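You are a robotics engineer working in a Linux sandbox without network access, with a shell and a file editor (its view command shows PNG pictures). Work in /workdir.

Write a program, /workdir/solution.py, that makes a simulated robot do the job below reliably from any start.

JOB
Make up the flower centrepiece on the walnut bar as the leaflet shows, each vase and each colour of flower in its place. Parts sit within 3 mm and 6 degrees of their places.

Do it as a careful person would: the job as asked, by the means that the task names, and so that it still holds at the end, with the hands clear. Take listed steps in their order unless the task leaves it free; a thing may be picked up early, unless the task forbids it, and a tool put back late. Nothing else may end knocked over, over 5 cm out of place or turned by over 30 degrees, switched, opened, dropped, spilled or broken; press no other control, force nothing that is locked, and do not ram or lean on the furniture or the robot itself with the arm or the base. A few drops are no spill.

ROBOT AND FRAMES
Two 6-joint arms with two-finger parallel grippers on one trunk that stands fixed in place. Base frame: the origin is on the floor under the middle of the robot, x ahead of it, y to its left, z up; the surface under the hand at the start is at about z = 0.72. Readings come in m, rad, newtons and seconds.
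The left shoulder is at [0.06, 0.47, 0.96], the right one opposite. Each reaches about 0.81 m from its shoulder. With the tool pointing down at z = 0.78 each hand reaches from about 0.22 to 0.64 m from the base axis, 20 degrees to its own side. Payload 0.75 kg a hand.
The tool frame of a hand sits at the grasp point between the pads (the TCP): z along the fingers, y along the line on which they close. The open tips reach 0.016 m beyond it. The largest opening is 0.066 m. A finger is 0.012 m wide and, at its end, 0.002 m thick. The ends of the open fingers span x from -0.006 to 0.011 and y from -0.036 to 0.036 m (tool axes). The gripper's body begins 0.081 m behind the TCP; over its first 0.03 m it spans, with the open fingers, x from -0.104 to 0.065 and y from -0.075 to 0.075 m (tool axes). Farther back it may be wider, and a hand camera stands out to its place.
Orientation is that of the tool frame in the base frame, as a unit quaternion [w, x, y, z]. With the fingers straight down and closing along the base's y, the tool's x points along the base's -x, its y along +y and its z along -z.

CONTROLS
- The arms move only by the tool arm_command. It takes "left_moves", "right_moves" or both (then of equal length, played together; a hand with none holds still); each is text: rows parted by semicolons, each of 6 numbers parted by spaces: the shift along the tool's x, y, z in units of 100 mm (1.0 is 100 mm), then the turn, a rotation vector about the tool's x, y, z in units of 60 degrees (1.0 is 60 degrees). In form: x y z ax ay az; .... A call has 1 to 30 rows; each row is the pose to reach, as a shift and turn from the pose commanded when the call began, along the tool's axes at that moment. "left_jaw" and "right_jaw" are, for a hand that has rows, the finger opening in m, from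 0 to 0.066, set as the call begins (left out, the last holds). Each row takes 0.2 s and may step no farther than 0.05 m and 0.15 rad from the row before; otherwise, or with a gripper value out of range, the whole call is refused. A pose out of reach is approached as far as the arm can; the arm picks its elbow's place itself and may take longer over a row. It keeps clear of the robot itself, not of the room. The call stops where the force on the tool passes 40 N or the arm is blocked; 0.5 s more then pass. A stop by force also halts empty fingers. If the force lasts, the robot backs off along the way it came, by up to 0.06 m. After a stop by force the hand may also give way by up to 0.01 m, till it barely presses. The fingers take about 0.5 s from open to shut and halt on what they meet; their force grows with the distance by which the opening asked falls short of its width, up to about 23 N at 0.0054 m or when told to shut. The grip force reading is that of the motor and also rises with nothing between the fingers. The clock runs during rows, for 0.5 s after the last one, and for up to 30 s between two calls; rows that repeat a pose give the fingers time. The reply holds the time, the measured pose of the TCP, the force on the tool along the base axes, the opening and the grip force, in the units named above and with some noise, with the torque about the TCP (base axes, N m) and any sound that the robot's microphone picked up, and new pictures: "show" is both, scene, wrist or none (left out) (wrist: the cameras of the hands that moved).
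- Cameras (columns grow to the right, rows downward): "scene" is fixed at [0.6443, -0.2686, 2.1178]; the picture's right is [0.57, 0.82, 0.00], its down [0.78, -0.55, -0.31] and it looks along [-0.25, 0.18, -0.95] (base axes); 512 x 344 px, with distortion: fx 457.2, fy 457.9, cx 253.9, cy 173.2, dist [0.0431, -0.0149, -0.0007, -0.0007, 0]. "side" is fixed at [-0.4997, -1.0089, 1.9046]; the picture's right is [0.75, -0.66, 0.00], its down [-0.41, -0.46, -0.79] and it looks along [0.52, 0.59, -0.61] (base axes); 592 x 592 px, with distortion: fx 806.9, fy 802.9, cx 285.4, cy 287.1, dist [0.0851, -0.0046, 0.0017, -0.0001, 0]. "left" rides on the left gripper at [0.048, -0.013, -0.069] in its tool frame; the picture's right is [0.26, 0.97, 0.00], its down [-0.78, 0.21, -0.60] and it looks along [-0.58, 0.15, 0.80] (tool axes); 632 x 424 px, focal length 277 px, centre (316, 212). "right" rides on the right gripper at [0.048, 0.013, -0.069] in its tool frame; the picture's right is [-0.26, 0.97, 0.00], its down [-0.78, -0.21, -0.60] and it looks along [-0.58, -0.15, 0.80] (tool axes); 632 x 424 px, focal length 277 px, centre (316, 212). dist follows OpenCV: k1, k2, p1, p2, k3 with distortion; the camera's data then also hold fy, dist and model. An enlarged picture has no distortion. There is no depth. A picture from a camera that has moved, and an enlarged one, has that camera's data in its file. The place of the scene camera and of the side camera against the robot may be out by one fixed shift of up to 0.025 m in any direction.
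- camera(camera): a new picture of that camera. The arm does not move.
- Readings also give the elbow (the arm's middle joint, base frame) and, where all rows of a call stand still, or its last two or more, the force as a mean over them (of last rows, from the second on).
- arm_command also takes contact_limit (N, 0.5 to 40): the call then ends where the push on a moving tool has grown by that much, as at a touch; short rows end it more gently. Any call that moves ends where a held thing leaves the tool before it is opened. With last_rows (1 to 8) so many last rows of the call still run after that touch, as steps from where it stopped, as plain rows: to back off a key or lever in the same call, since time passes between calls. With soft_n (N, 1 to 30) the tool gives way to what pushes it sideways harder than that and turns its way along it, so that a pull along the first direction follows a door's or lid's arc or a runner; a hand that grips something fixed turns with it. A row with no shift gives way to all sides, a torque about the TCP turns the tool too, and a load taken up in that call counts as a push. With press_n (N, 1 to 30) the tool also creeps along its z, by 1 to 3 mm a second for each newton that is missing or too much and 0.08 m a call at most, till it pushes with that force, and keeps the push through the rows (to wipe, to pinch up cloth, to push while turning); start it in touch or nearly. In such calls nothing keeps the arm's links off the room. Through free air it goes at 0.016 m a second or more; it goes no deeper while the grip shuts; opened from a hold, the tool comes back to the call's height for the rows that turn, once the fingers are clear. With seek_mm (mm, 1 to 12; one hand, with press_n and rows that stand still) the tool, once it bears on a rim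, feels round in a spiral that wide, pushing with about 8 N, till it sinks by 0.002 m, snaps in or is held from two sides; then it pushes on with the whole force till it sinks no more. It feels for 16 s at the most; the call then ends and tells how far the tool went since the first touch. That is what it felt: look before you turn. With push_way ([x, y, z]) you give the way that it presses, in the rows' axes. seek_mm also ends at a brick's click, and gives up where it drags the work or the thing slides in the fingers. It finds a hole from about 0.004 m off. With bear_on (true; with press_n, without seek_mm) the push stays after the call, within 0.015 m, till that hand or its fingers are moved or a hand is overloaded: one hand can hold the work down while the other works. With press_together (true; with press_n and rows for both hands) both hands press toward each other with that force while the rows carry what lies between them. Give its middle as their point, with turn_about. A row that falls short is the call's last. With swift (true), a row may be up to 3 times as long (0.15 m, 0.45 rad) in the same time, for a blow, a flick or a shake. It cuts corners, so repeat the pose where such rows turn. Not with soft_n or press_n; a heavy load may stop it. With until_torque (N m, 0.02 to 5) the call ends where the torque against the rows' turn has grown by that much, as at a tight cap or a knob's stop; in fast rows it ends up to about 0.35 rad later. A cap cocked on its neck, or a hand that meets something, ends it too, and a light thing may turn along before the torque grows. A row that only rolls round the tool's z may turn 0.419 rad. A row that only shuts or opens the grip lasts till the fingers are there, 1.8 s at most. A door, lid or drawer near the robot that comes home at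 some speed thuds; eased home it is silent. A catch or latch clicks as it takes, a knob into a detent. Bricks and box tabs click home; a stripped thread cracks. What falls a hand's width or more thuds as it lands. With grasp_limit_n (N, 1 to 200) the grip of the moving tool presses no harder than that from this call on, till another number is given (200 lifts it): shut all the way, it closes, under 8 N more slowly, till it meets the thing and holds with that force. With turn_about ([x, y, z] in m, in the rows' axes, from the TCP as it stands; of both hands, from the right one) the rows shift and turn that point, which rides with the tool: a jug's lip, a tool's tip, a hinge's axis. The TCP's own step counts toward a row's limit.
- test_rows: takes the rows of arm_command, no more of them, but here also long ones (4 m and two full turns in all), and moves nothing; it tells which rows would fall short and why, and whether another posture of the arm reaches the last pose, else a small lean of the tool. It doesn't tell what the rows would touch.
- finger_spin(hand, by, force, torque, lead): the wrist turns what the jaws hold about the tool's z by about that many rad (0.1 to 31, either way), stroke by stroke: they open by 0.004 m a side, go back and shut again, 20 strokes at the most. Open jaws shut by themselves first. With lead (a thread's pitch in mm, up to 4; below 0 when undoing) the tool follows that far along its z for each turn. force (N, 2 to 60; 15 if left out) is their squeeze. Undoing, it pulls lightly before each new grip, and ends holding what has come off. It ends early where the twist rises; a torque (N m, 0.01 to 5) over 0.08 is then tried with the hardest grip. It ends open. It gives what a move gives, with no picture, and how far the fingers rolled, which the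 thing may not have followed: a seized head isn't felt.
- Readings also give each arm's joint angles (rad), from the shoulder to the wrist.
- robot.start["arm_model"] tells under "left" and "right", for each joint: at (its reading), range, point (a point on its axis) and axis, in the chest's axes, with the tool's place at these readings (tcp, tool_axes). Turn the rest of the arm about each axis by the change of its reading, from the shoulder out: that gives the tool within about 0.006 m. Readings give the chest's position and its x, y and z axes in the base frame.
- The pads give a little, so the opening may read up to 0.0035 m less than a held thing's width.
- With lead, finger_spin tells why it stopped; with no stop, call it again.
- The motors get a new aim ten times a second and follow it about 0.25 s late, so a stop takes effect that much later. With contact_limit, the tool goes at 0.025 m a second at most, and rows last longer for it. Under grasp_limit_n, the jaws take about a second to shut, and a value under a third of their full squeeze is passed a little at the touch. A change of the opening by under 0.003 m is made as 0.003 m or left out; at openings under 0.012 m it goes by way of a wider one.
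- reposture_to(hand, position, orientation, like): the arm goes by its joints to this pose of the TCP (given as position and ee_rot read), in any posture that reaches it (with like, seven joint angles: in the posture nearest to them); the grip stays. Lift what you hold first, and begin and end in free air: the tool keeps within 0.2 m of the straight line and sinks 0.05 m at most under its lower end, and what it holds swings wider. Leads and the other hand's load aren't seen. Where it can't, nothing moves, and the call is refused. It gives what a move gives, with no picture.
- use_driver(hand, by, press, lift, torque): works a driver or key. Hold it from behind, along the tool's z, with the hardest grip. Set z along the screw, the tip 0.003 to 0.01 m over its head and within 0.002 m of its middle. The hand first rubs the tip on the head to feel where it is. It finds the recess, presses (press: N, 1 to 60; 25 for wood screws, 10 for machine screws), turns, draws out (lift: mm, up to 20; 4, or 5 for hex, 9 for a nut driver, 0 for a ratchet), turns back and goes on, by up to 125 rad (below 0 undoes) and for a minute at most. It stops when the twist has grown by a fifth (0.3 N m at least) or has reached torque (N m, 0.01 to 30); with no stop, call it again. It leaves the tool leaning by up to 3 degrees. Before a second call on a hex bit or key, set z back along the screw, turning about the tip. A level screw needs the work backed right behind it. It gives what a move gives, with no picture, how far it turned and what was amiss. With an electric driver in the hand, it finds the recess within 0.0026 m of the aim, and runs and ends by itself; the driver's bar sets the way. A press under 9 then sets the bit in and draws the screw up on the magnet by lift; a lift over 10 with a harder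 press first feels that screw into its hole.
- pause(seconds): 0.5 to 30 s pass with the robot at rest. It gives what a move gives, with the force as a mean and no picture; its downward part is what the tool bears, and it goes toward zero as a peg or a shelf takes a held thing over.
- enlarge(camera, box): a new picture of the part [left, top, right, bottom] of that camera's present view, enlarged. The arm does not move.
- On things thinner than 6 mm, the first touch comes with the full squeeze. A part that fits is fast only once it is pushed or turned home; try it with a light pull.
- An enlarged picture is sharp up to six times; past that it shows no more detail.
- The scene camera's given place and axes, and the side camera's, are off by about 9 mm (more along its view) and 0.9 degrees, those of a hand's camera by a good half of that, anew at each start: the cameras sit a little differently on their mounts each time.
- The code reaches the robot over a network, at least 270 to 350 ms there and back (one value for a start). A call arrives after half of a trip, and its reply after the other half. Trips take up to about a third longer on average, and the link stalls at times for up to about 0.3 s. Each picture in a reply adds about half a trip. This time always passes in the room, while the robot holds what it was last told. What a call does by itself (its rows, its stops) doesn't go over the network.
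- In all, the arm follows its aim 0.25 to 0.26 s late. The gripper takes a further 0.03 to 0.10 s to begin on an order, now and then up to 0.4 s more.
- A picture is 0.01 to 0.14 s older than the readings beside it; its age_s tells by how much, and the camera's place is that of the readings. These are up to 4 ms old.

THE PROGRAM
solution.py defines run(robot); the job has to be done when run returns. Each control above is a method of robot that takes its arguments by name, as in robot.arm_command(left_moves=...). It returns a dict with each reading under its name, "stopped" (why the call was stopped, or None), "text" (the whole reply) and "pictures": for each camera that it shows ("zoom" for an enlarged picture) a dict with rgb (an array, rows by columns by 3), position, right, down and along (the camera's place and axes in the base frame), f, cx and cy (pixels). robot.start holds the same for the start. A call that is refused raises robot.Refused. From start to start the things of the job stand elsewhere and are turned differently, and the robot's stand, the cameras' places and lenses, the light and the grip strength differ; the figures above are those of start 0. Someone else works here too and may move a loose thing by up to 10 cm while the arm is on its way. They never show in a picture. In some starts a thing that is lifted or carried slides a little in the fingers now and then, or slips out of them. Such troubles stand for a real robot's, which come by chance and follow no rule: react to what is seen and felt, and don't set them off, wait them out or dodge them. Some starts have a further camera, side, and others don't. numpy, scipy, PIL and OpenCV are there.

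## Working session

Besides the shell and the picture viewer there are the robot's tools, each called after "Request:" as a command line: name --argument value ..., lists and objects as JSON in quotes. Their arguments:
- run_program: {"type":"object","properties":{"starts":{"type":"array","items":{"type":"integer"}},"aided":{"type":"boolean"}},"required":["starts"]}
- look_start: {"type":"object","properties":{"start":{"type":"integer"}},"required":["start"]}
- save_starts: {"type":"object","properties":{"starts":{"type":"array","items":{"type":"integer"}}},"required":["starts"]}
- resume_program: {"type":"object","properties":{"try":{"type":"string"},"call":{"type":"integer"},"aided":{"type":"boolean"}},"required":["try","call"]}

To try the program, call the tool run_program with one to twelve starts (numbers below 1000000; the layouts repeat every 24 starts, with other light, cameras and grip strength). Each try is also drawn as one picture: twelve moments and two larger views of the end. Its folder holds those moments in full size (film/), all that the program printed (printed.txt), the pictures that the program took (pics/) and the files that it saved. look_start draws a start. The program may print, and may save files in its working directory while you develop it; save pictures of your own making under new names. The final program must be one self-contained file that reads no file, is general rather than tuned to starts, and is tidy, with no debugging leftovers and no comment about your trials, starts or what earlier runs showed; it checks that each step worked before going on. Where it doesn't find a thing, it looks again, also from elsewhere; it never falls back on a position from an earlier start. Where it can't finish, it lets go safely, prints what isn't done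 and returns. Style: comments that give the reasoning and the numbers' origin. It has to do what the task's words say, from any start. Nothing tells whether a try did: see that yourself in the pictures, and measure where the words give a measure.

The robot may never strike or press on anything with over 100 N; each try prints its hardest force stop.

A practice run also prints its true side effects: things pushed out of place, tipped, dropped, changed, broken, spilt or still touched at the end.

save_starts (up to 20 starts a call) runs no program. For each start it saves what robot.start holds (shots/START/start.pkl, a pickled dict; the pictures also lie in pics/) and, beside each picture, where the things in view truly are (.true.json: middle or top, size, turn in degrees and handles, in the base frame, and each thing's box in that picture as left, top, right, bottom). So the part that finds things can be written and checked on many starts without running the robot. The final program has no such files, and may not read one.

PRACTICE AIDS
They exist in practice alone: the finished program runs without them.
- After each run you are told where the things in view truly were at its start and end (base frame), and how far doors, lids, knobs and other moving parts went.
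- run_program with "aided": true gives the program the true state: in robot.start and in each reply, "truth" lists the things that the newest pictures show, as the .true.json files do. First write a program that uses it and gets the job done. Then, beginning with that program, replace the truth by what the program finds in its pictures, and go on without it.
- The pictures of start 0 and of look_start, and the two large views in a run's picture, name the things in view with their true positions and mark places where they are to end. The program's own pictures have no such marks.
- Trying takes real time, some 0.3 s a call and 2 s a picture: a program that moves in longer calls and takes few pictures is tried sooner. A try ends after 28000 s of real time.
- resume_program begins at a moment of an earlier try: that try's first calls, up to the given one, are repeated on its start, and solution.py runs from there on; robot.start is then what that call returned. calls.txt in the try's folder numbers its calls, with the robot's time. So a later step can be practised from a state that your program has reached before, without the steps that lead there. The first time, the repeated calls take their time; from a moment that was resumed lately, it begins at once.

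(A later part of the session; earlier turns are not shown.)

View /workdir/v/m.png

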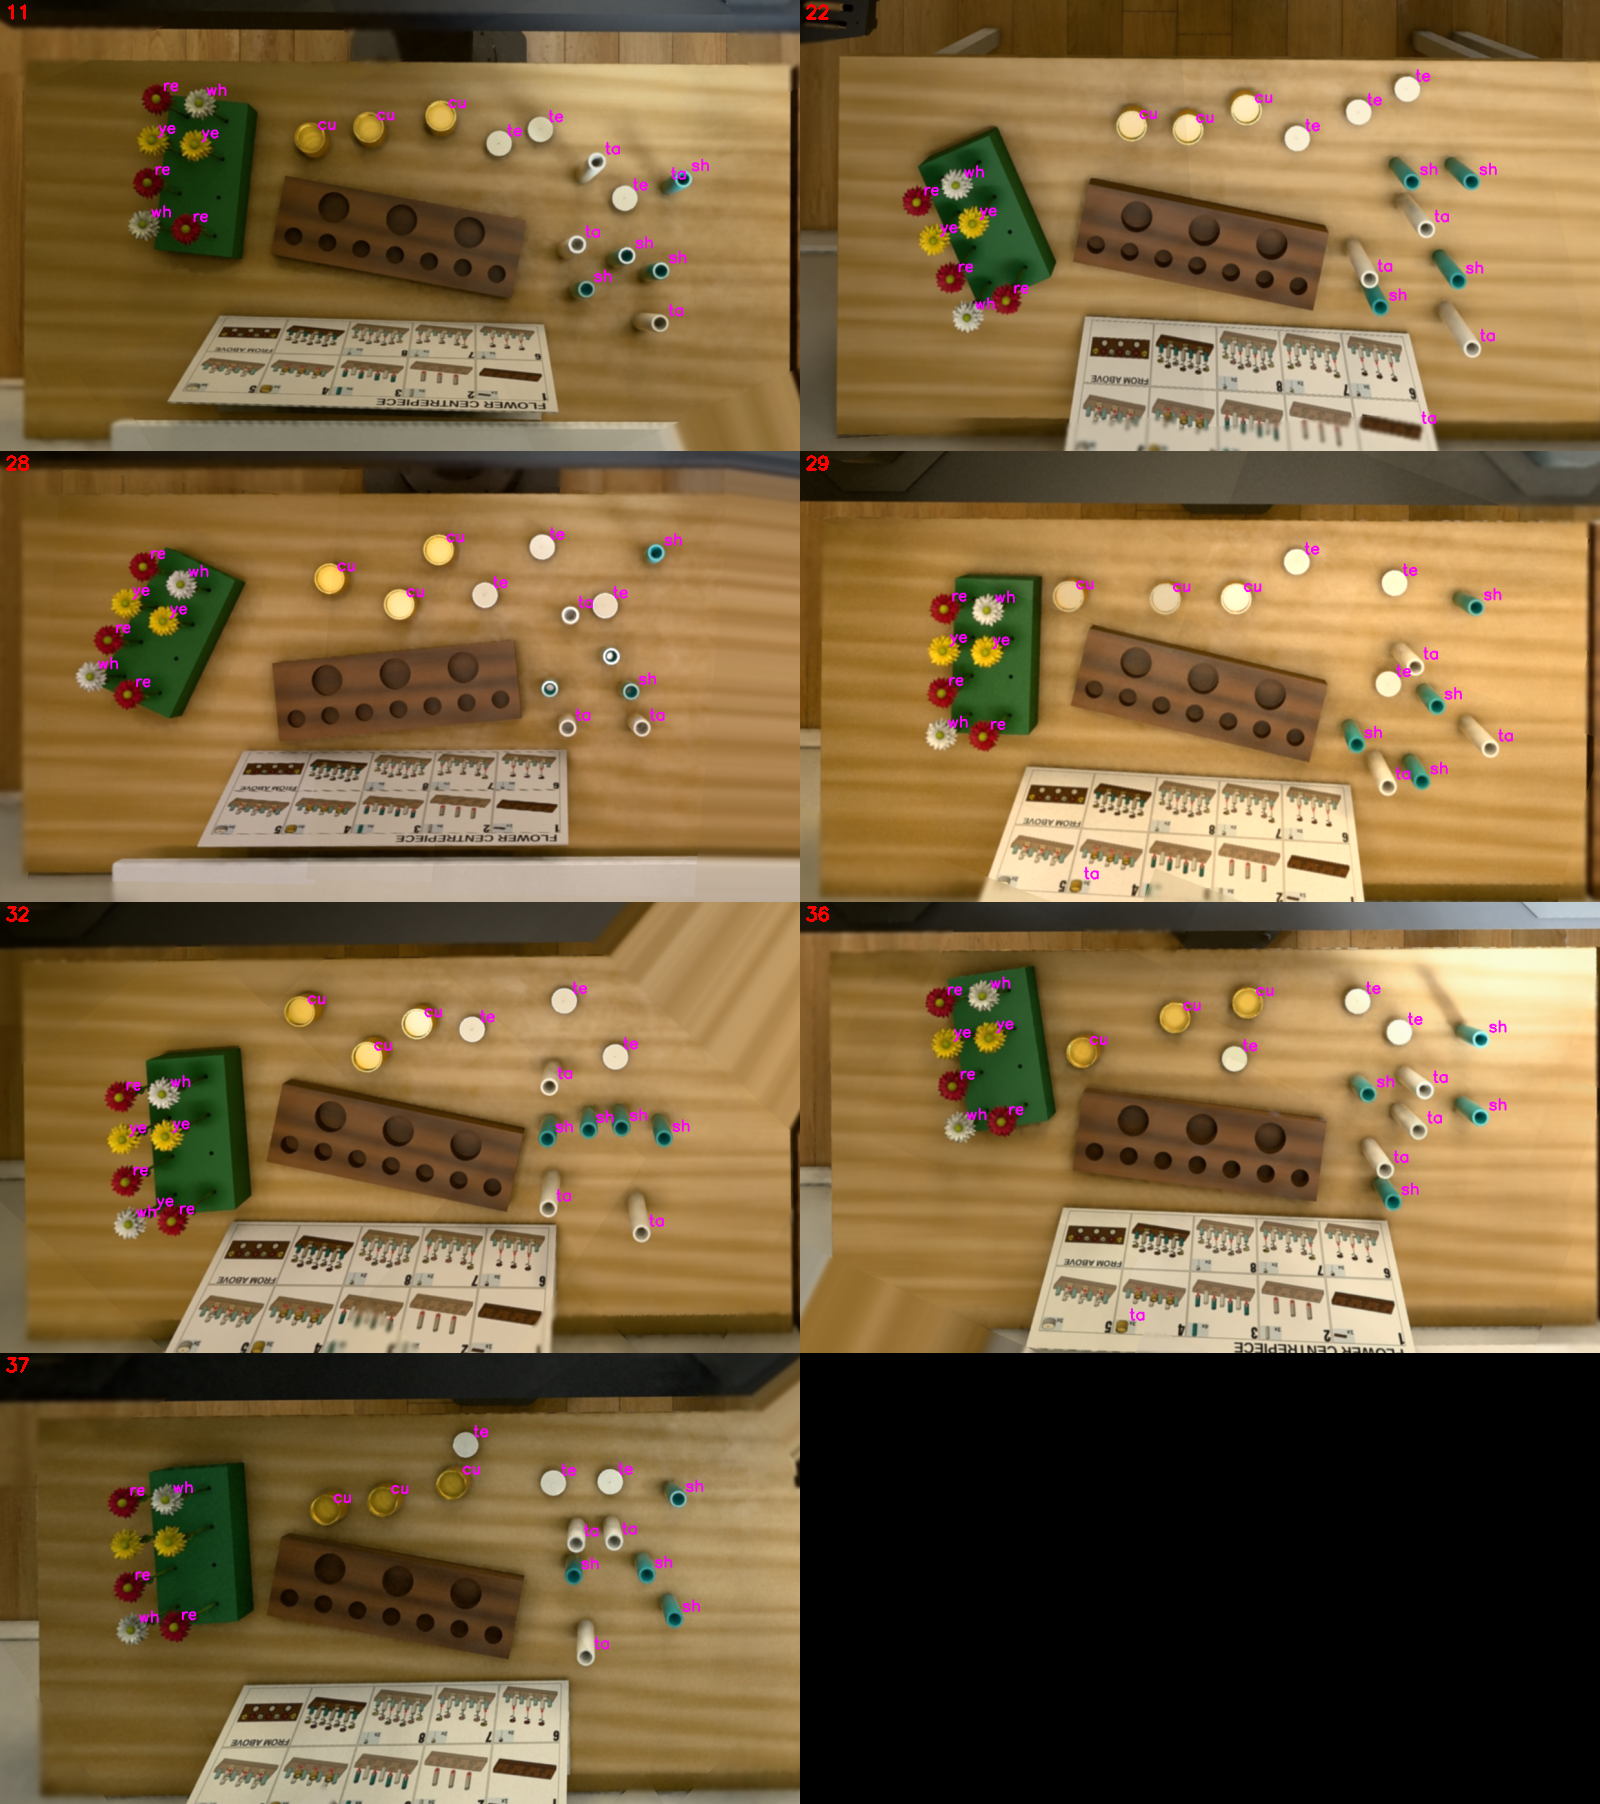

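```bash
cd /workdir; ls; wc -l src/*
```

```text
build.py
dev.py
ex
harness.py
mont.py
pics
runs
shots
solution.py
src
src_025
start0
stats.py
v
    84 src/a_head.py
   266 src/b_arm.py
   212 src/c_view.py
   109 src/d_things.py
   186 src/e_parts.py
    98 src/f_calib.py
   176 src/g_survey.py
   139 src/h_plan.py
   204 src/i_table.py
   325 src/j_skills.py
   294 src/k_job.py
  2093 total
```

```bash
cd /workdir; cat src/a_head.py src/b_arm.py src/c_view.py
```

```text
"""Make up the flower centrepiece on the walnut bar.

The leaflet's steps, in order: three tall vases, four short vases, three candle cups, three
tealights, then the red, the yellow and the white flowers.

The sockets leave half a millimetre of play, far less than the error of the arms' readings, so
the program first calibrates both arms and all cameras on the bar, whose shape is known.  Parts
are found by the scene camera, measured again by the hand that takes them, and watched from the
side by the other hand while they go in.  All lengths are in metres, all angles in radians.
"""
import collections
import copy
import itertools

import cv2
import numpy as np
from scipy.linalg import block_diag
from scipy.spatial.transform import Rotation

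UP = np.array([0.0, 0.0, 1.0])
TABLE = 0.72  # the calibration ties the world frame to the table top at this height


class Setback(Exception):
    """A step did not work out; the job looks at the table again and makes a new plan."""


class Replan(Exception):
    """The held part does not lie in the fingers as the plan assumed."""


def unit(v):
    return v / np.maximum(np.linalg.norm(v, axis=-1, keepdims=True), 1e-12)


def norm(v):
    return np.linalg.norm(v, axis=-1)


def turn(axis, angle):
    """Rotation matrices about coordinate axis 0, 1 or 2, for one angle or an array of them."""
    angle = np.asarray(angle, float)
    i, j = (axis + 1) % 3, (axis + 2) % 3
    m = np.zeros(angle.shape + (3, 3))
    m[..., axis, axis] = 1
    m[..., i, i] = m[..., j, j] = np.cos(angle)
    m[..., j, i] = np.sin(angle)
    m[..., i, j] = -m[..., j, i]
    return m


def from_rotvec(v):
    return cv2.Rodrigues(np.asarray(v, float))[0]


def to_rotvec(m):
    return Rotation.from_matrix(m).as_rotvec()


def frame_about(axis):
    """A right-handed frame whose z is the given axis; the identity for an upright one."""
    swing = np.cross(UP, axis)
    if norm(swing) < 1e-9:
        return np.eye(3) if axis[2] > 0 else turn(0, np.pi)
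    return from_rotvec(unit(swing) * np.arctan2(norm(swing), axis[2]))


def angle_between(a, b):
    return np.arccos(np.clip(np.sum(unit(a) * unit(b), -1), -1, 1))


def tool_axes(heading, pitch):
    """Fingers down, then raised by pitch toward the heading; the hand's camera is underneath."""
    return turn(2, heading) @ turn(1, np.pi - np.asarray(pitch))


def grid(*axes):
    """All combinations of the given values, one to a row."""
    return np.stack(np.meshgrid(*axes, indexing="ij"), -1).reshape(-1, len(axes))


def ring(count):
    a = (np.arange(count) + 0.3) * 2 * np.pi / count
    return np.stack([np.cos(a), np.sin(a), 0 * a], 1)


# ---------------------------------------------------------------------------------- the arms

# Link lengths as robot.start["arm_model"] gives them; the upper arm is cranked by 0.05955.
UPPER, CRANK = np.hypot(0.3, 0.05955), np.arctan2(0.05955, 0.3)
FOREARM, HAND = 0.3, 0.19974
# The joint ranges used: inside the arm's own, and away from the two singular postures
# (elbow stretched at CRANK, wrist straight at 0), where the controller would swing.
JOINT_LOW = np.array([-2.0, -1.5, 0.42, -2.9, 0.18, -2.9])
JOINT_HIGH = np.array([2.0, 1.17, 2.95, 2.9, 2.08, 2.9])
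# A soft joint comes to rest off its aim: it sags under the weight beyond it, and friction holds it
# anywhere within a band.  Fitted to the readings, each as a fixed part and a part per metre of lever.
SAG = np.array([[0, 0.0006, 0.0041, 0, 0, 0], [0, 0.0347, 0.016, 0.1035, 0.0735, 0]])
HALF_BAND = np.array([[0.0049, 0.0026, 0, 0.0027, 0.0016, 0.0059], [0, 0.0193, 0.026, 0, 0.0317, 0]])
JAW_MAX = 0.066
# Spread expected of: six joint zeros, the shoulder's place, the camera's place and its aim.
CALIBRATION_SPREAD = np.array([0.012] * 3 + [0.05] * 3 + [0.004] * 3 + [0.006] * 3 + [0.01] * 3)


def links(q):
    """Elbow, wrist and TCP (from the shoulder) and the tool's axes, for one or many postures."""
    waist = turn(2, q[..., 0])
    elbow = (waist @ turn(1, q[..., 1] + CRANK))[..., 2] * UPPER
    forearm = waist @ turn(1, q[..., 1] + q[..., 2])
    wrist = elbow + forearm[..., 2] * FOREARM
    axes = forearm @ turn(2, q[..., 3]) @ turn(1, q[..., 4]) @ turn(2, q[..., 5])
    return elbow, wrist, wrist + axes[..., 2] * HAND, axes


def reach_to(wrist):
    """The first three joints that put the wrist there, elbow up; stretched if it is too far."""
    out = np.hypot(wrist[..., 0], wrist[..., 1])
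    cos = np.clip((np.sum(wrist ** 2, -1) - UPPER ** 2 - FOREARM ** 2) / (2 * UPPER * FOREARM), -1, 1)
    bend = np.arccos(cos)
    lean = np.arctan2(out, wrist[..., 2]) - np.arctan2(FOREARM * np.sin(bend), UPPER + FOREARM * cos)
    return np.stack([np.arctan2(wrist[..., 1], wrist[..., 0]), lean - CRANK, bend + CRANK], -1)


def levers(q):
    """The lever that the weight has on each joint in one posture."""
    elbow, wrist, tcp, _ = links(q)
    hand = 0.45 * wrist + 0.55 * tcp
    out = turn(2, q[0])[:, 0]
    rolled = turn(2, q[0]) @ turn(1, q[1] + q[2]) @ turn(2, q[3])
    twist = np.cross(UP, hand - wrist) @ rolled
    return np.array([0, (elbow + wrist + hand) @ out / 2, (hand + 0.6 * wrist - 1.6 * elbow) @ out / 1.3,
                     twist[2], twist[1], 0])


class Arm:
    """One arm.  Poses and postures here are true ones: the readings plus the calibration."""

    def __init__(self, robot, side):
        self.robot, self.side = robot, side
        model = robot.start["arm_model"][side]
        self.mount = np.add(robot.start["chest position"], model["point"][1])
        self.out = 1 if side == "left" else -1  # the sign of y on this arm's side
        self.mirror = np.array([-self.out, 1, 1, -self.out, 1, -self.out], float)
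        self.calibration = np.zeros(15)
        self.held = None  # the part in the fingers
        self.grasp = None  # how it lies there
        self.read(robot.start)
        self.jaw = JAW_MAX
        self.aim = self.joints.copy()  # the joint readings last commanded
        self.aim_known = False
        self.lead = np.zeros(6)  # where the aim lies in each joint's band: -1 to 1
        self.trim = np.zeros((6, 2))  # what has been learned of each joint's sag and band
        self.doubt = np.tile(np.diag([0.004, 0.002]) ** 2, (6, 1, 1))  # and its covariance

    def read(self, reply):
        """Take in the readings.  The joint angles are coarse, so the pose reading refines them."""
        w, x, y, z = reply[self.side + "_ee_rot"]
        axes = Rotation.from_quat([x, y, z, w]).as_matrix()
        q = np.array(reply[self.side + "_joint angles"])[[0, 1, 3, 4, 5, 6]] * self.mirror
        _, _, tcp, turned = links(q + np.vstack([np.zeros(6), 1e-5 * np.eye(6)]))
        # Errors in units of the readings' steadiness: 0.1 mm, 0.7 mrad, and 0.6 mrad a joint.
        error = np.hstack([(tcp + self.mount - reply[self.side + "_position"]) / 1e-4,
                           to_rotvec(turned @ axes.T) / 7e-4])
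        slope = (error[1:] - error[0]).T / 1e-5
        self.joints = q - np.linalg.solve(slope.T @ slope + np.eye(6) / 6e-4 ** 2, slope.T @ error[0])
        self.width = reply[self.side + "_grip_width"]

    @property
    def shoulder(self):
        return self.mount + self.calibration[6:9]

    @property
    def q(self):
        return self.joints + self.calibration[:6]

    def pose(self, q=None):
        _, _, tcp, axes = links(self.q if q is None else q)
        return tcp + self.shoulder, axes

    def hold(self, part):
        """Note how the part lies in the fingers."""
        tcp, axes = self.pose()
        self.held, self.grasp.foot, self.grasp.axis = part, (part.foot - tcp) @ axes, part.axis @ axes

    def carried(self):
        """The held part, brought up to date with the hand's pose."""
        tcp, axes = self.pose()
        self.held.foot, self.held.axis = tcp + axes @ self.grasp.foot, axes @ self.grasp.axis
        return self.held

    def solve(self, tcp, axes):
        """The posture for a pose (or for arrays of poses), with the wrist bent the usual way."""
        first = reach_to(tcp - axes[..., 2] * HAND - self.shoulder)
        m = np.swapaxes(turn(2, first[..., 0]) @ turn(1, first[..., 1] + first[..., 2]), -1, -2) @ axes
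        last = [np.arctan2(m[..., 1, 2], m[..., 0, 2]), np.arccos(np.clip(m[..., 2, 2], -1, 1)),
                np.arctan2(m[..., 2, 1], -m[..., 2, 0])]
        return np.concatenate([first, np.stack(last, -1)], -1)

    def room(self, q):
        """How far the posture is inside the ranges used; below zero it is not to be taken."""
        q = q - self.calibration[:6]
        return np.minimum(q - JOINT_LOW, JOINT_HIGH - q).min(-1)

    def settle_at(self, q):
        """Go to a posture by the one absolute command, after which the aim is known exactly."""
        self.aim = q - self.calibration[:6]
        _, _, tcp, axes = links(self.aim)
        x, y, z, w = Rotation.from_matrix(axes).as_quat()
        self.read(self.robot.reposture_to(
            hand=self.side, position=(tcp + self.mount).tolist(), orientation=[w, x, y, z],
            like=np.insert(self.aim * self.mirror, 2, 0.0).tolist()))
        self.lead, self.aim_known = np.zeros(6), True

    def send(self, aims, jaw=None, **options):
        """Command joint readings, one to a row; steps too long for a row are split."""
        rows = [self.aim]
        for aim in aims:
            _, _, tcp, axes = links(np.array([rows[-1], aim]))
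            count = int(max(norm(tcp[1] - tcp[0]) / 0.042, norm(to_rotvec(axes[0].T @ axes[1])) / 0.125,
                            abs(aim - rows[-1]).max() / 0.2)) + 1
            rows += list(np.linspace(rows[-1], aim, count + 1)[1:])
        if jaw is not None:
            self.jaw = float(np.clip(jaw, 0, JAW_MAX))
            options[self.side + "_jaw"] = self.jaw
        for first in range(1, len(rows), 30):
            _, _, tcp, axes = links(np.array(rows[first - 1:first + 30]))
            moves = np.hstack([(tcp[1:] - tcp[0]) @ axes[0] / 0.1,
                               to_rotvec(axes[0].T @ axes[1:]) / (np.pi / 3)])
            options[self.side + "_moves"] = ";".join(" ".join("%.6f" % v for v in row) for row in moves)
            reply = self.robot.arm_command(**options)
            self.read(reply)
            self.aim = rows[min(first + 29, len(rows) - 1)]
            if reply["stopped"] or "out of reach" in reply["text"]:
                note("STOP", self.side, reply["text"].splitlines()[-1])  #DBG
                # A stop makes the measured pose the commanded one; a row that fell short leaves
                # the aim where the arm was last able to go.
                self.lead, self.aim_known = np.zeros(6), False
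                self.aim = self.joints - (0 if reply["stopped"] else self.give(self.q))
                raise Setback("the %s arm stopped: %s" % (self.side, reply["stopped"] or "out of reach"))
        return reply

    def give(self, q):
        """By how much the readings will differ from the aim in this posture, with the present lead."""
        lever = levers(q)
        band = HALF_BAND[0] + HALF_BAND[1] * abs(lever) + self.trim[:, 1]
        return SAG[0] + SAG[1] * lever + self.trim[:, 0] - self.lead * band

    def follow(self, path, free=True, **options):
        """Follow postures.  A joint that has to move is led by its friction; one that has not is
        aimed at the middle of its band, where nothing shakes it loose."""
        start = last = self.q
        self.lead, aims = np.zeros(6), []
        for q in path:
            moves = abs(q - last) > 0.0007
            self.lead = np.where(moves, np.sign(q - last), self.lead)
            last = np.where(moves, q, last)
            aims.append(q - self.calibration[:6] - self.give(q))
        reply = self.send(aims, **options)
        self.doubt += np.diag([0.0008, 0.0004]) ** 2 + np.diag([0.008, 0.002]) ** 2 * min(norm(last - start), 1)
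        if free:  # nothing was touched, so the miss tells of the joints that moved (a Kalman step)
            seen = np.stack([abs(self.lead), -self.lead], 1)
            spread = np.einsum("jab,jb->ja", self.doubt, seen)
            gain = spread / (np.sum(spread * seen, 1, keepdims=True) + 0.0018 ** 2)
            self.trim += gain * np.clip(self.q - path[-1], -0.02, 0.02)[:, None]
            self.trim = np.clip(self.trim, [-0.04, -0.003], [0.04, 0.004])
            self.trim[0, 0] = 0  # the waist's axis is upright
            self.doubt -= gain[:, :, None] * spread[:, None]
        return reply

    def line(self, tcp, axes, step):
        """Postures along the straight line from the present pose, slowing down at its end."""
        here, turned = self.pose()
        swing = to_rotvec(turned.T @ axes)
        count = int(max(norm(tcp - here), 0.2 * norm(swing)) / step) + 1
        share = np.r_[np.arange(1, count) / count, 1 - 0.3 / count, 1] if count > 1 else np.ones(1)
        path = self.solve(here + share[:, None] * (tcp - here),
                          turned @ Rotation.from_rotvec(share[:, None] * swing).as_matrix())
        if self.room(path[-1]) < -0.16 or abs(np.diff(np.vstack([self.q, path]), axis=0)).max() > 0.7:
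            raise Setback("the %s arm cannot follow the line" % self.side)
        return list(path)

    def glide(self, tcp, axes, step=0.008, **options):
        return self.follow(self.line(tcp, axes, step), **options)

    def shifted(self, point, shifts, joints=(1, 1, 1)):
        """Postures that shift a point of the tool (given in its axes) a little, by the chosen ones
        of waist, shoulder and elbow alone.  Every joint moves in small jumps, so the fewer the better."""
        tcp, axes = self.pose(self.q + 1e-4 * np.eye(4, 6, -1))
        places = tcp + axes @ point
        slope = (places[1:] - places[0]).T / 1e-4 * joints
        steps = np.linalg.solve(slope.T @ slope + 0.0005 * np.eye(3), slope.T @ np.transpose(shifts)).T
        return list(self.q + np.pad(steps, ((0, 0), (0, 3))))

    def home_in(self, tcp, axes, within=0.001, point=np.zeros(3), tries=10):
        """Bring a point of the tool to where it lies at this pose; tells whether that worked.

        within is the miss allowed: one number, or three for outward, sideways and upward.
        """
        goal = tcp + axes @ point
        for left in range(tries, -1, -1):
            here, turned = self.pose()
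            miss = goal - here - turned @ point
            off = abs(miss @ turn(2, self.q[0])) > within
            aimed = norm(to_rotvec(turned.T @ axes)) < (0.016 if 2 * left > tries else 0.03)
            if left == 0 or aimed and not off.any():
                return not off.any()
            in_plane = off[0] | off[2]
            self.follow(self.shifted(point, [miss], (off[1], in_plane, in_plane)) if aimed else [self.solve(tcp, axes)])

    def look(self, point=None, size=None):
        """A picture from rest; enlarged to show that much around a point, if one is given."""
        if point is None:
            reply = self.robot.arm_command(**{self.side + "_moves": "0 0 0 0 0 0", "show": "wrist"})
            self.read(reply)
            self.view = View(reply["pictures"][self.side], self)
            return self.view
        self.read(self.robot.pause(seconds=0.5))
        self.view.joints = self.joints
        box = self.view.at(*self.view.placed(self.calibration)).box_around(point, size)
        return View(self.robot.enlarge(camera=self.side, box=box)["pictures"]["zoom"], self)

    def set_jaw(self, width, **options):
        """Open or shut on the spot; four rows cover the fingers' delay and travel."""
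        return self.send([self.aim] * 4, jaw=width, **options)

    def swing(self, start, goal, rise=0.0, count=24):
        """Postures for a long move: the wrist sweeps round the shoulder, with a hump of rise."""
        share = np.linspace(0, 1, count + 1)[1:]
        share = (share ** 2 * (3 - 2 * share))[:, None]
        path = start + share * (goal - start)
        _, wrist, _, _ = links(np.array([start, goal]))
        ends = np.stack([np.hypot(wrist[:, 0], wrist[:, 1]), wrist[:, 2]], 1)
        out, height = (ends[0] + share * (ends[1] - ends[0])).T
        height = height + rise * np.sqrt(np.sin(np.pi * share[:, 0]).clip(0))
        out = np.minimum(out, np.sqrt(np.maximum(max(0.595, norm(wrist).max()) ** 2 - height ** 2, 0.01)))
        path[:, :3] = reach_to(np.stack([out * np.cos(path[:, 0]), out * np.sin(path[:, 0]), height], 1))
        return path

    def raised(self, q, height):
        """Postures from q straight up to that height of the TCP, drawn in where the reach ends."""
        tcp, axes = self.pose(q)
        lifts = np.linspace(0, max(height - tcp[2], 0), int(max(height - tcp[2], 0) / 0.02) + 2)
        wrist = tcp + lifts[:, None] * UP - axes[:, 2] * HAND - self.shoulder
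        most = np.sqrt(max(0.598, norm(wrist[0])) ** 2 - wrist[:, 2] ** 2)
        wrist[:, :2] *= np.minimum(most / norm(wrist[:, :2]), 1)[:, None]
        return self.solve(wrist + axes[:, 2] * HAND + self.shoulder, np.broadcast_to(axes, (len(lifts), 3, 3)))

    def parked(self):
        """Folded beside the shoulder, out of the scene camera's way and the other arm's."""
        return self.solve(self.mount + [0.17, 0.02 * self.out, 0.14], tool_axes(0.1 * self.out, 0.1))


# --------------------------------------------------------------------- pictures and edge fits

# Which side of an edge is the lighter is judged mostly by blue, of which the olive stems have
# less than anything behind them, even the green block.
LIGHTER = np.array([0.15, 0.15, 0.95], np.float32)
NEAR, WIDE = (4, 3, 2, 2), (10, 6, 4, 3, 2, 2)  # reaches in pixels, for a fit that starts 1 mm or 3 mm off


def firm(spread):
    """The information matrix of unknowns with these spreads."""
    return np.diag(np.asarray(spread, float) ** -2)


class View:
    """A picture with its camera.  For a hand's camera, arm and joints tell where it was."""

    firmness = firm([0.0007] * 3 + [0.002] * 3)  # how well its pose is known after the calibration

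    def __init__(self, picture, arm=None):
        self.rgb = np.asarray(picture["rgb"])
        self.eye = np.array(picture["position"], float)
        u, _, vt = np.linalg.svd(np.array([picture["right"], picture["down"], picture["along"]]).T)
        self.axes = u @ vt
        self.focal = np.array([picture["f"], picture.get("fy", picture["f"])], float)
        self.centre = np.array([picture["cx"], picture["cy"]]) - 0.5  # pixel centres are whole
        self.lens = picture.get("dist")
        self.smooth = cv2.GaussianBlur(self.rgb.astype(np.float32), (0, 0), 0.7)
        self.arm = arm
        if arm:
            self.joints, self.width = arm.joints.copy(), arm.width
            _, _, tcp, axes = links(self.joints)
            self.on_tool = axes.T @ (self.eye - tcp - arm.mount), axes.T @ self.axes
            self.eye, self.axes = self.placed(arm.calibration)

    def placed(self, calibration):
        _, _, tcp, axes = links(self.joints + calibration[:6])
        eye = self.arm.mount + calibration[6:9] + tcp + axes @ (self.on_tool[0] + calibration[9:12])
        return eye, axes @ from_rotvec(calibration[12:]) @ self.on_tool[1]

    def at(self, eye, axes):
        other = copy.copy(self)
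        other.eye, other.axes = eye, axes
        return other

    def nudged(self, x):
        return self.at(self.eye + x[:3], from_rotvec(x[3:6]) @ self.axes)

    def project(self, points):
        d = (points - self.eye) @ self.axes
        p = d[..., :2] / np.maximum(d[..., 2:], 1e-3)
        if self.lens is not None:
            k1, k2, p1, p2 = self.lens[:4]
            r2 = np.minimum(np.sum(p ** 2, -1, keepdims=True), 2.0)
            p = p * (1 + k1 * r2 + k2 * r2 ** 2 + 2 * (p @ [p2, p1])[..., None]) + r2 * [p2, p1]
        return p * self.focal + self.centre

    def inside(self, pixels, border=3):
        return np.all((pixels > border) & (pixels < np.array(self.rgb.shape[1::-1]) - 1 - border), -1)

    def scale(self, point):
        """Pixels to a metre at that point."""
        return self.focal[0] / max((point - self.eye) @ self.axes[:, 2], 0.03)

    def box_around(self, point, size):
        """The part of the picture that shows a ball of that size; at most six times enlarged."""
        whole = np.array(self.rgb.shape[1::-1])
        half = whole / 2 * np.clip(size * self.scale(point) / whole[1], 1 / 6, 1)
        middle = np.clip(self.project(point), half, whole - half)
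        return np.round(np.r_[middle - half, middle + half]).astype(int).tolist()

    def plan(self, xs, ys, z, image=None):
        """The picture as seen from above on the level z; rows run along xs, columns along ys."""
        pixels = self.project(grid(xs, ys, [z])).reshape(len(xs), len(ys), 2)
        return sample(self.smooth if image is None else image, pixels), self.inside(pixels, 1)


def sample(image, pixels):
    """Interpolated values at an array of pixels of any shape."""
    flat = pixels.reshape(-1, 2).astype(np.float32)
    padded = np.vstack([flat, np.zeros((-len(flat) % 1024, 2), np.float32)]).reshape(-1, 1024, 2)
    values = cv2.remap(image, padded, None, cv2.INTER_LINEAR, borderMode=cv2.BORDER_REPLICATE)
    return values.reshape((-1,) + image.shape[2:])[:len(flat)].reshape(pixels.shape[:-1] + image.shape[2:])


class Outline:
    """Points on a thing's edges.  At each: the edge's direction, the way out of the thing,
    whether the picture gets lighter (+1) or darker (-1) that way or either (0), and whether
    the edge faces the camera."""

    def __init__(self, pieces):
        columns = zip(*[(p, np.broadcast_to(t, p.shape), np.broadcast_to(o, p.shape),
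                         np.broadcast_to(s, len(p)), np.broadcast_to(f, len(p))) for p, t, o, s, f in pieces])
        self.points, self.along, self.out, self.step, self.facing = map(np.concatenate, columns)

    def in_picture(self, view):
        pixels = view.project(self.points)
        across = unit((view.project(self.points + 1e-4 * self.along) - pixels)[:, ::-1] * [1, -1])
        outward = np.sum((view.project(self.points + 1e-4 * self.out) - pixels) * across, 1)
        return pixels, across * np.where(outward < 0, -1, 1)[:, None]


def find_edges(view, pixels, across, step, reach):
    """The best colour edge within reach pixels of each point, and whether there is one."""
    s = np.arange(-reach - 1.5, reach + 1.51, 0.5)
    line = pixels[:, None] + across[:, None] * s[:, None]
    side = across[:, None, ::-1] * [1, -1]
    profile = np.mean([sample(view.smooth, line + k * side) for k in (-1.5, 0, 1.5)], 0)
    change = profile[:, 2:] - profile[:, :-2]
    strength = norm(change) * (step[:, None] * (change @ LIGHTER) >= 0)
    left, middle, right = strength[:, :-2], strength[:, 1:-1], strength[:, 2:]
    s = s[2:-2]
    score = np.sqrt(middle) * (middle > left) * (middle >= right) * np.exp(-0.5 * (s / reach) ** 2)
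    best = (np.arange(len(pixels)), score.argmax(1))
    a, b, c = left[best], middle[best], right[best]
    shift = s[best[1]] + np.clip(0.25 * (a - c) / np.minimum(a - 2 * b + c, -1e-6), -0.5, 0.5)
    return pixels + across * shift[:, None], (score[best] > 0) & (b > 2.5)  # grain stays below 2.5


class Sight:
    """One thing in one picture, as a function of the unknowns with the given indices.

    model(x) gives the view and the thing; hidden(points) tells which points are covered.
    """

    def __init__(self, model, unknowns, hidden=None):
        self.model, self.unknowns, self.hidden = model, list(unknowns), hidden
        self.seen = None

    def match(self, x, reach):
        view, thing = self.model(x)
        outline = thing.outline(view.eye)
        pixels, across = outline.in_picture(view)
        if self.seen is None or self.hidden is None:
            self.seen = ~self.hidden(outline.points) if self.hidden else np.ones(len(pixels), bool)
        self.shown = self.seen & outline.facing & view.inside(pixels)
        edges, found = find_edges(view, pixels, across, outline.step, reach)
        self.used = self.shown & found
        self.edges, self.across = edges[self.used], across[self.used]

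    def misses(self, x):
        view, thing = self.model(x)
        return np.sum((view.project(thing.outline(view.eye).points[self.used]) - self.edges) * self.across, 1)

    def agreement(self, x):
        """How many of the points in sight have an edge within a pixel, and how many there are."""
        return int(np.sum(abs(self.misses(x)) < 1.0)), int(self.shown.sum())


def fit(sights, prior, reaches, start=0.0):
    """Pull outlines onto the pictures' edges, which are sought within each of the reaches in turn
    (robust Gauss-Newton; prior is the information matrix of the unknowns, about zero).

    Neighbouring points share their errors, so each counts as if good to only one pixel.
    Returns the unknowns and their information matrix.
    """
    x = np.zeros(len(prior)) + start
    for reach in reaches:
        linear = []
        for sight in sights:
            if reach:
                sight.match(x, reach)
            miss = sight.misses(x)
            slope = np.zeros((len(miss), len(x)))
            for i in sight.unknowns:
                slope[:, i] = (sight.misses(x + 1e-5 * (np.arange(len(x)) == i)) - miss) / 1e-5
            linear.append((miss, slope))
        miss, slope = map(np.concatenate, zip(*linear))
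        step = np.zeros(len(x))
        for softness in (0.5, 0.35, 0.25, 0.25):
            weight = 1 / (1 + ((miss + slope @ step) / (softness * (reach or 2))) ** 2)
            information = slope.T @ (slope * weight[:, None]) + prior
            step = -np.linalg.solve(information, slope.T @ (weight * miss) + prior @ x)
        x += step
    return x, information


def fit_near_or_far(sights, prior):
    """Fit to the nearest edges, which cannot stray, and if few agree, also to those farther off.

    Returns how many points agreed and were shown, the unknowns, and their information matrix.
    """
    fits = []
    for reaches in (NEAR, WIDE):
        x, information = fit(sights, prior, reaches)
        fits.append((*np.sum([sight.agreement(x) for sight in sights], 0), x, information))
        if fits[-1][0] > 0.9 * fits[-1][1]:
            break
    return max(fits, key=lambda f: f[0])


def edge_directions(view, blur):
    """At each pixel the direction of the edge there, of length 1 at a clear edge and 0 where there
    is none: first with its angle doubled, so that light on dark is the same as dark on light, then
    pointing to the lighter side."""
    picture = np.log(cv2.GaussianBlur(view.smooth, (0, 0), blur) + 20)
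    gx, gy = (cv2.Sobel(picture, cv2.CV_32F, *order) / 8 for order in ((1, 0), (0, 1)))
    size = np.sum(gx ** 2 + gy ** 2, -1) + (0.015 / blur) ** 2
    return np.dstack([np.sum(gx ** 2 - gy ** 2, -1) / size, np.sum(2 * gx * gy, -1) / size,
                      gx @ LIGHTER / np.sqrt(size), gy @ LIGHTER / np.sqrt(size)])


def edge_scores(view, directions, outline, keep, shifts):
    """For each shift of an outline, how many of the points to keep lie along an edge."""
    keep = keep & outline.facing
    if not keep.any():
        return np.zeros(len(shifts))
    (x, y), step = outline.in_picture(view)[1][keep].T, outline.step[keep]
    wanted = np.stack([(x ** 2 - y ** 2) * (step == 0), 2 * x * y * (step == 0), x * step, y * step], 1)
    pixels = view.project(outline.points[keep] + shifts[:, None])
    return np.sum(np.sum(sample(directions, pixels) * wanted, -1) * view.inside(pixels), 1)
```

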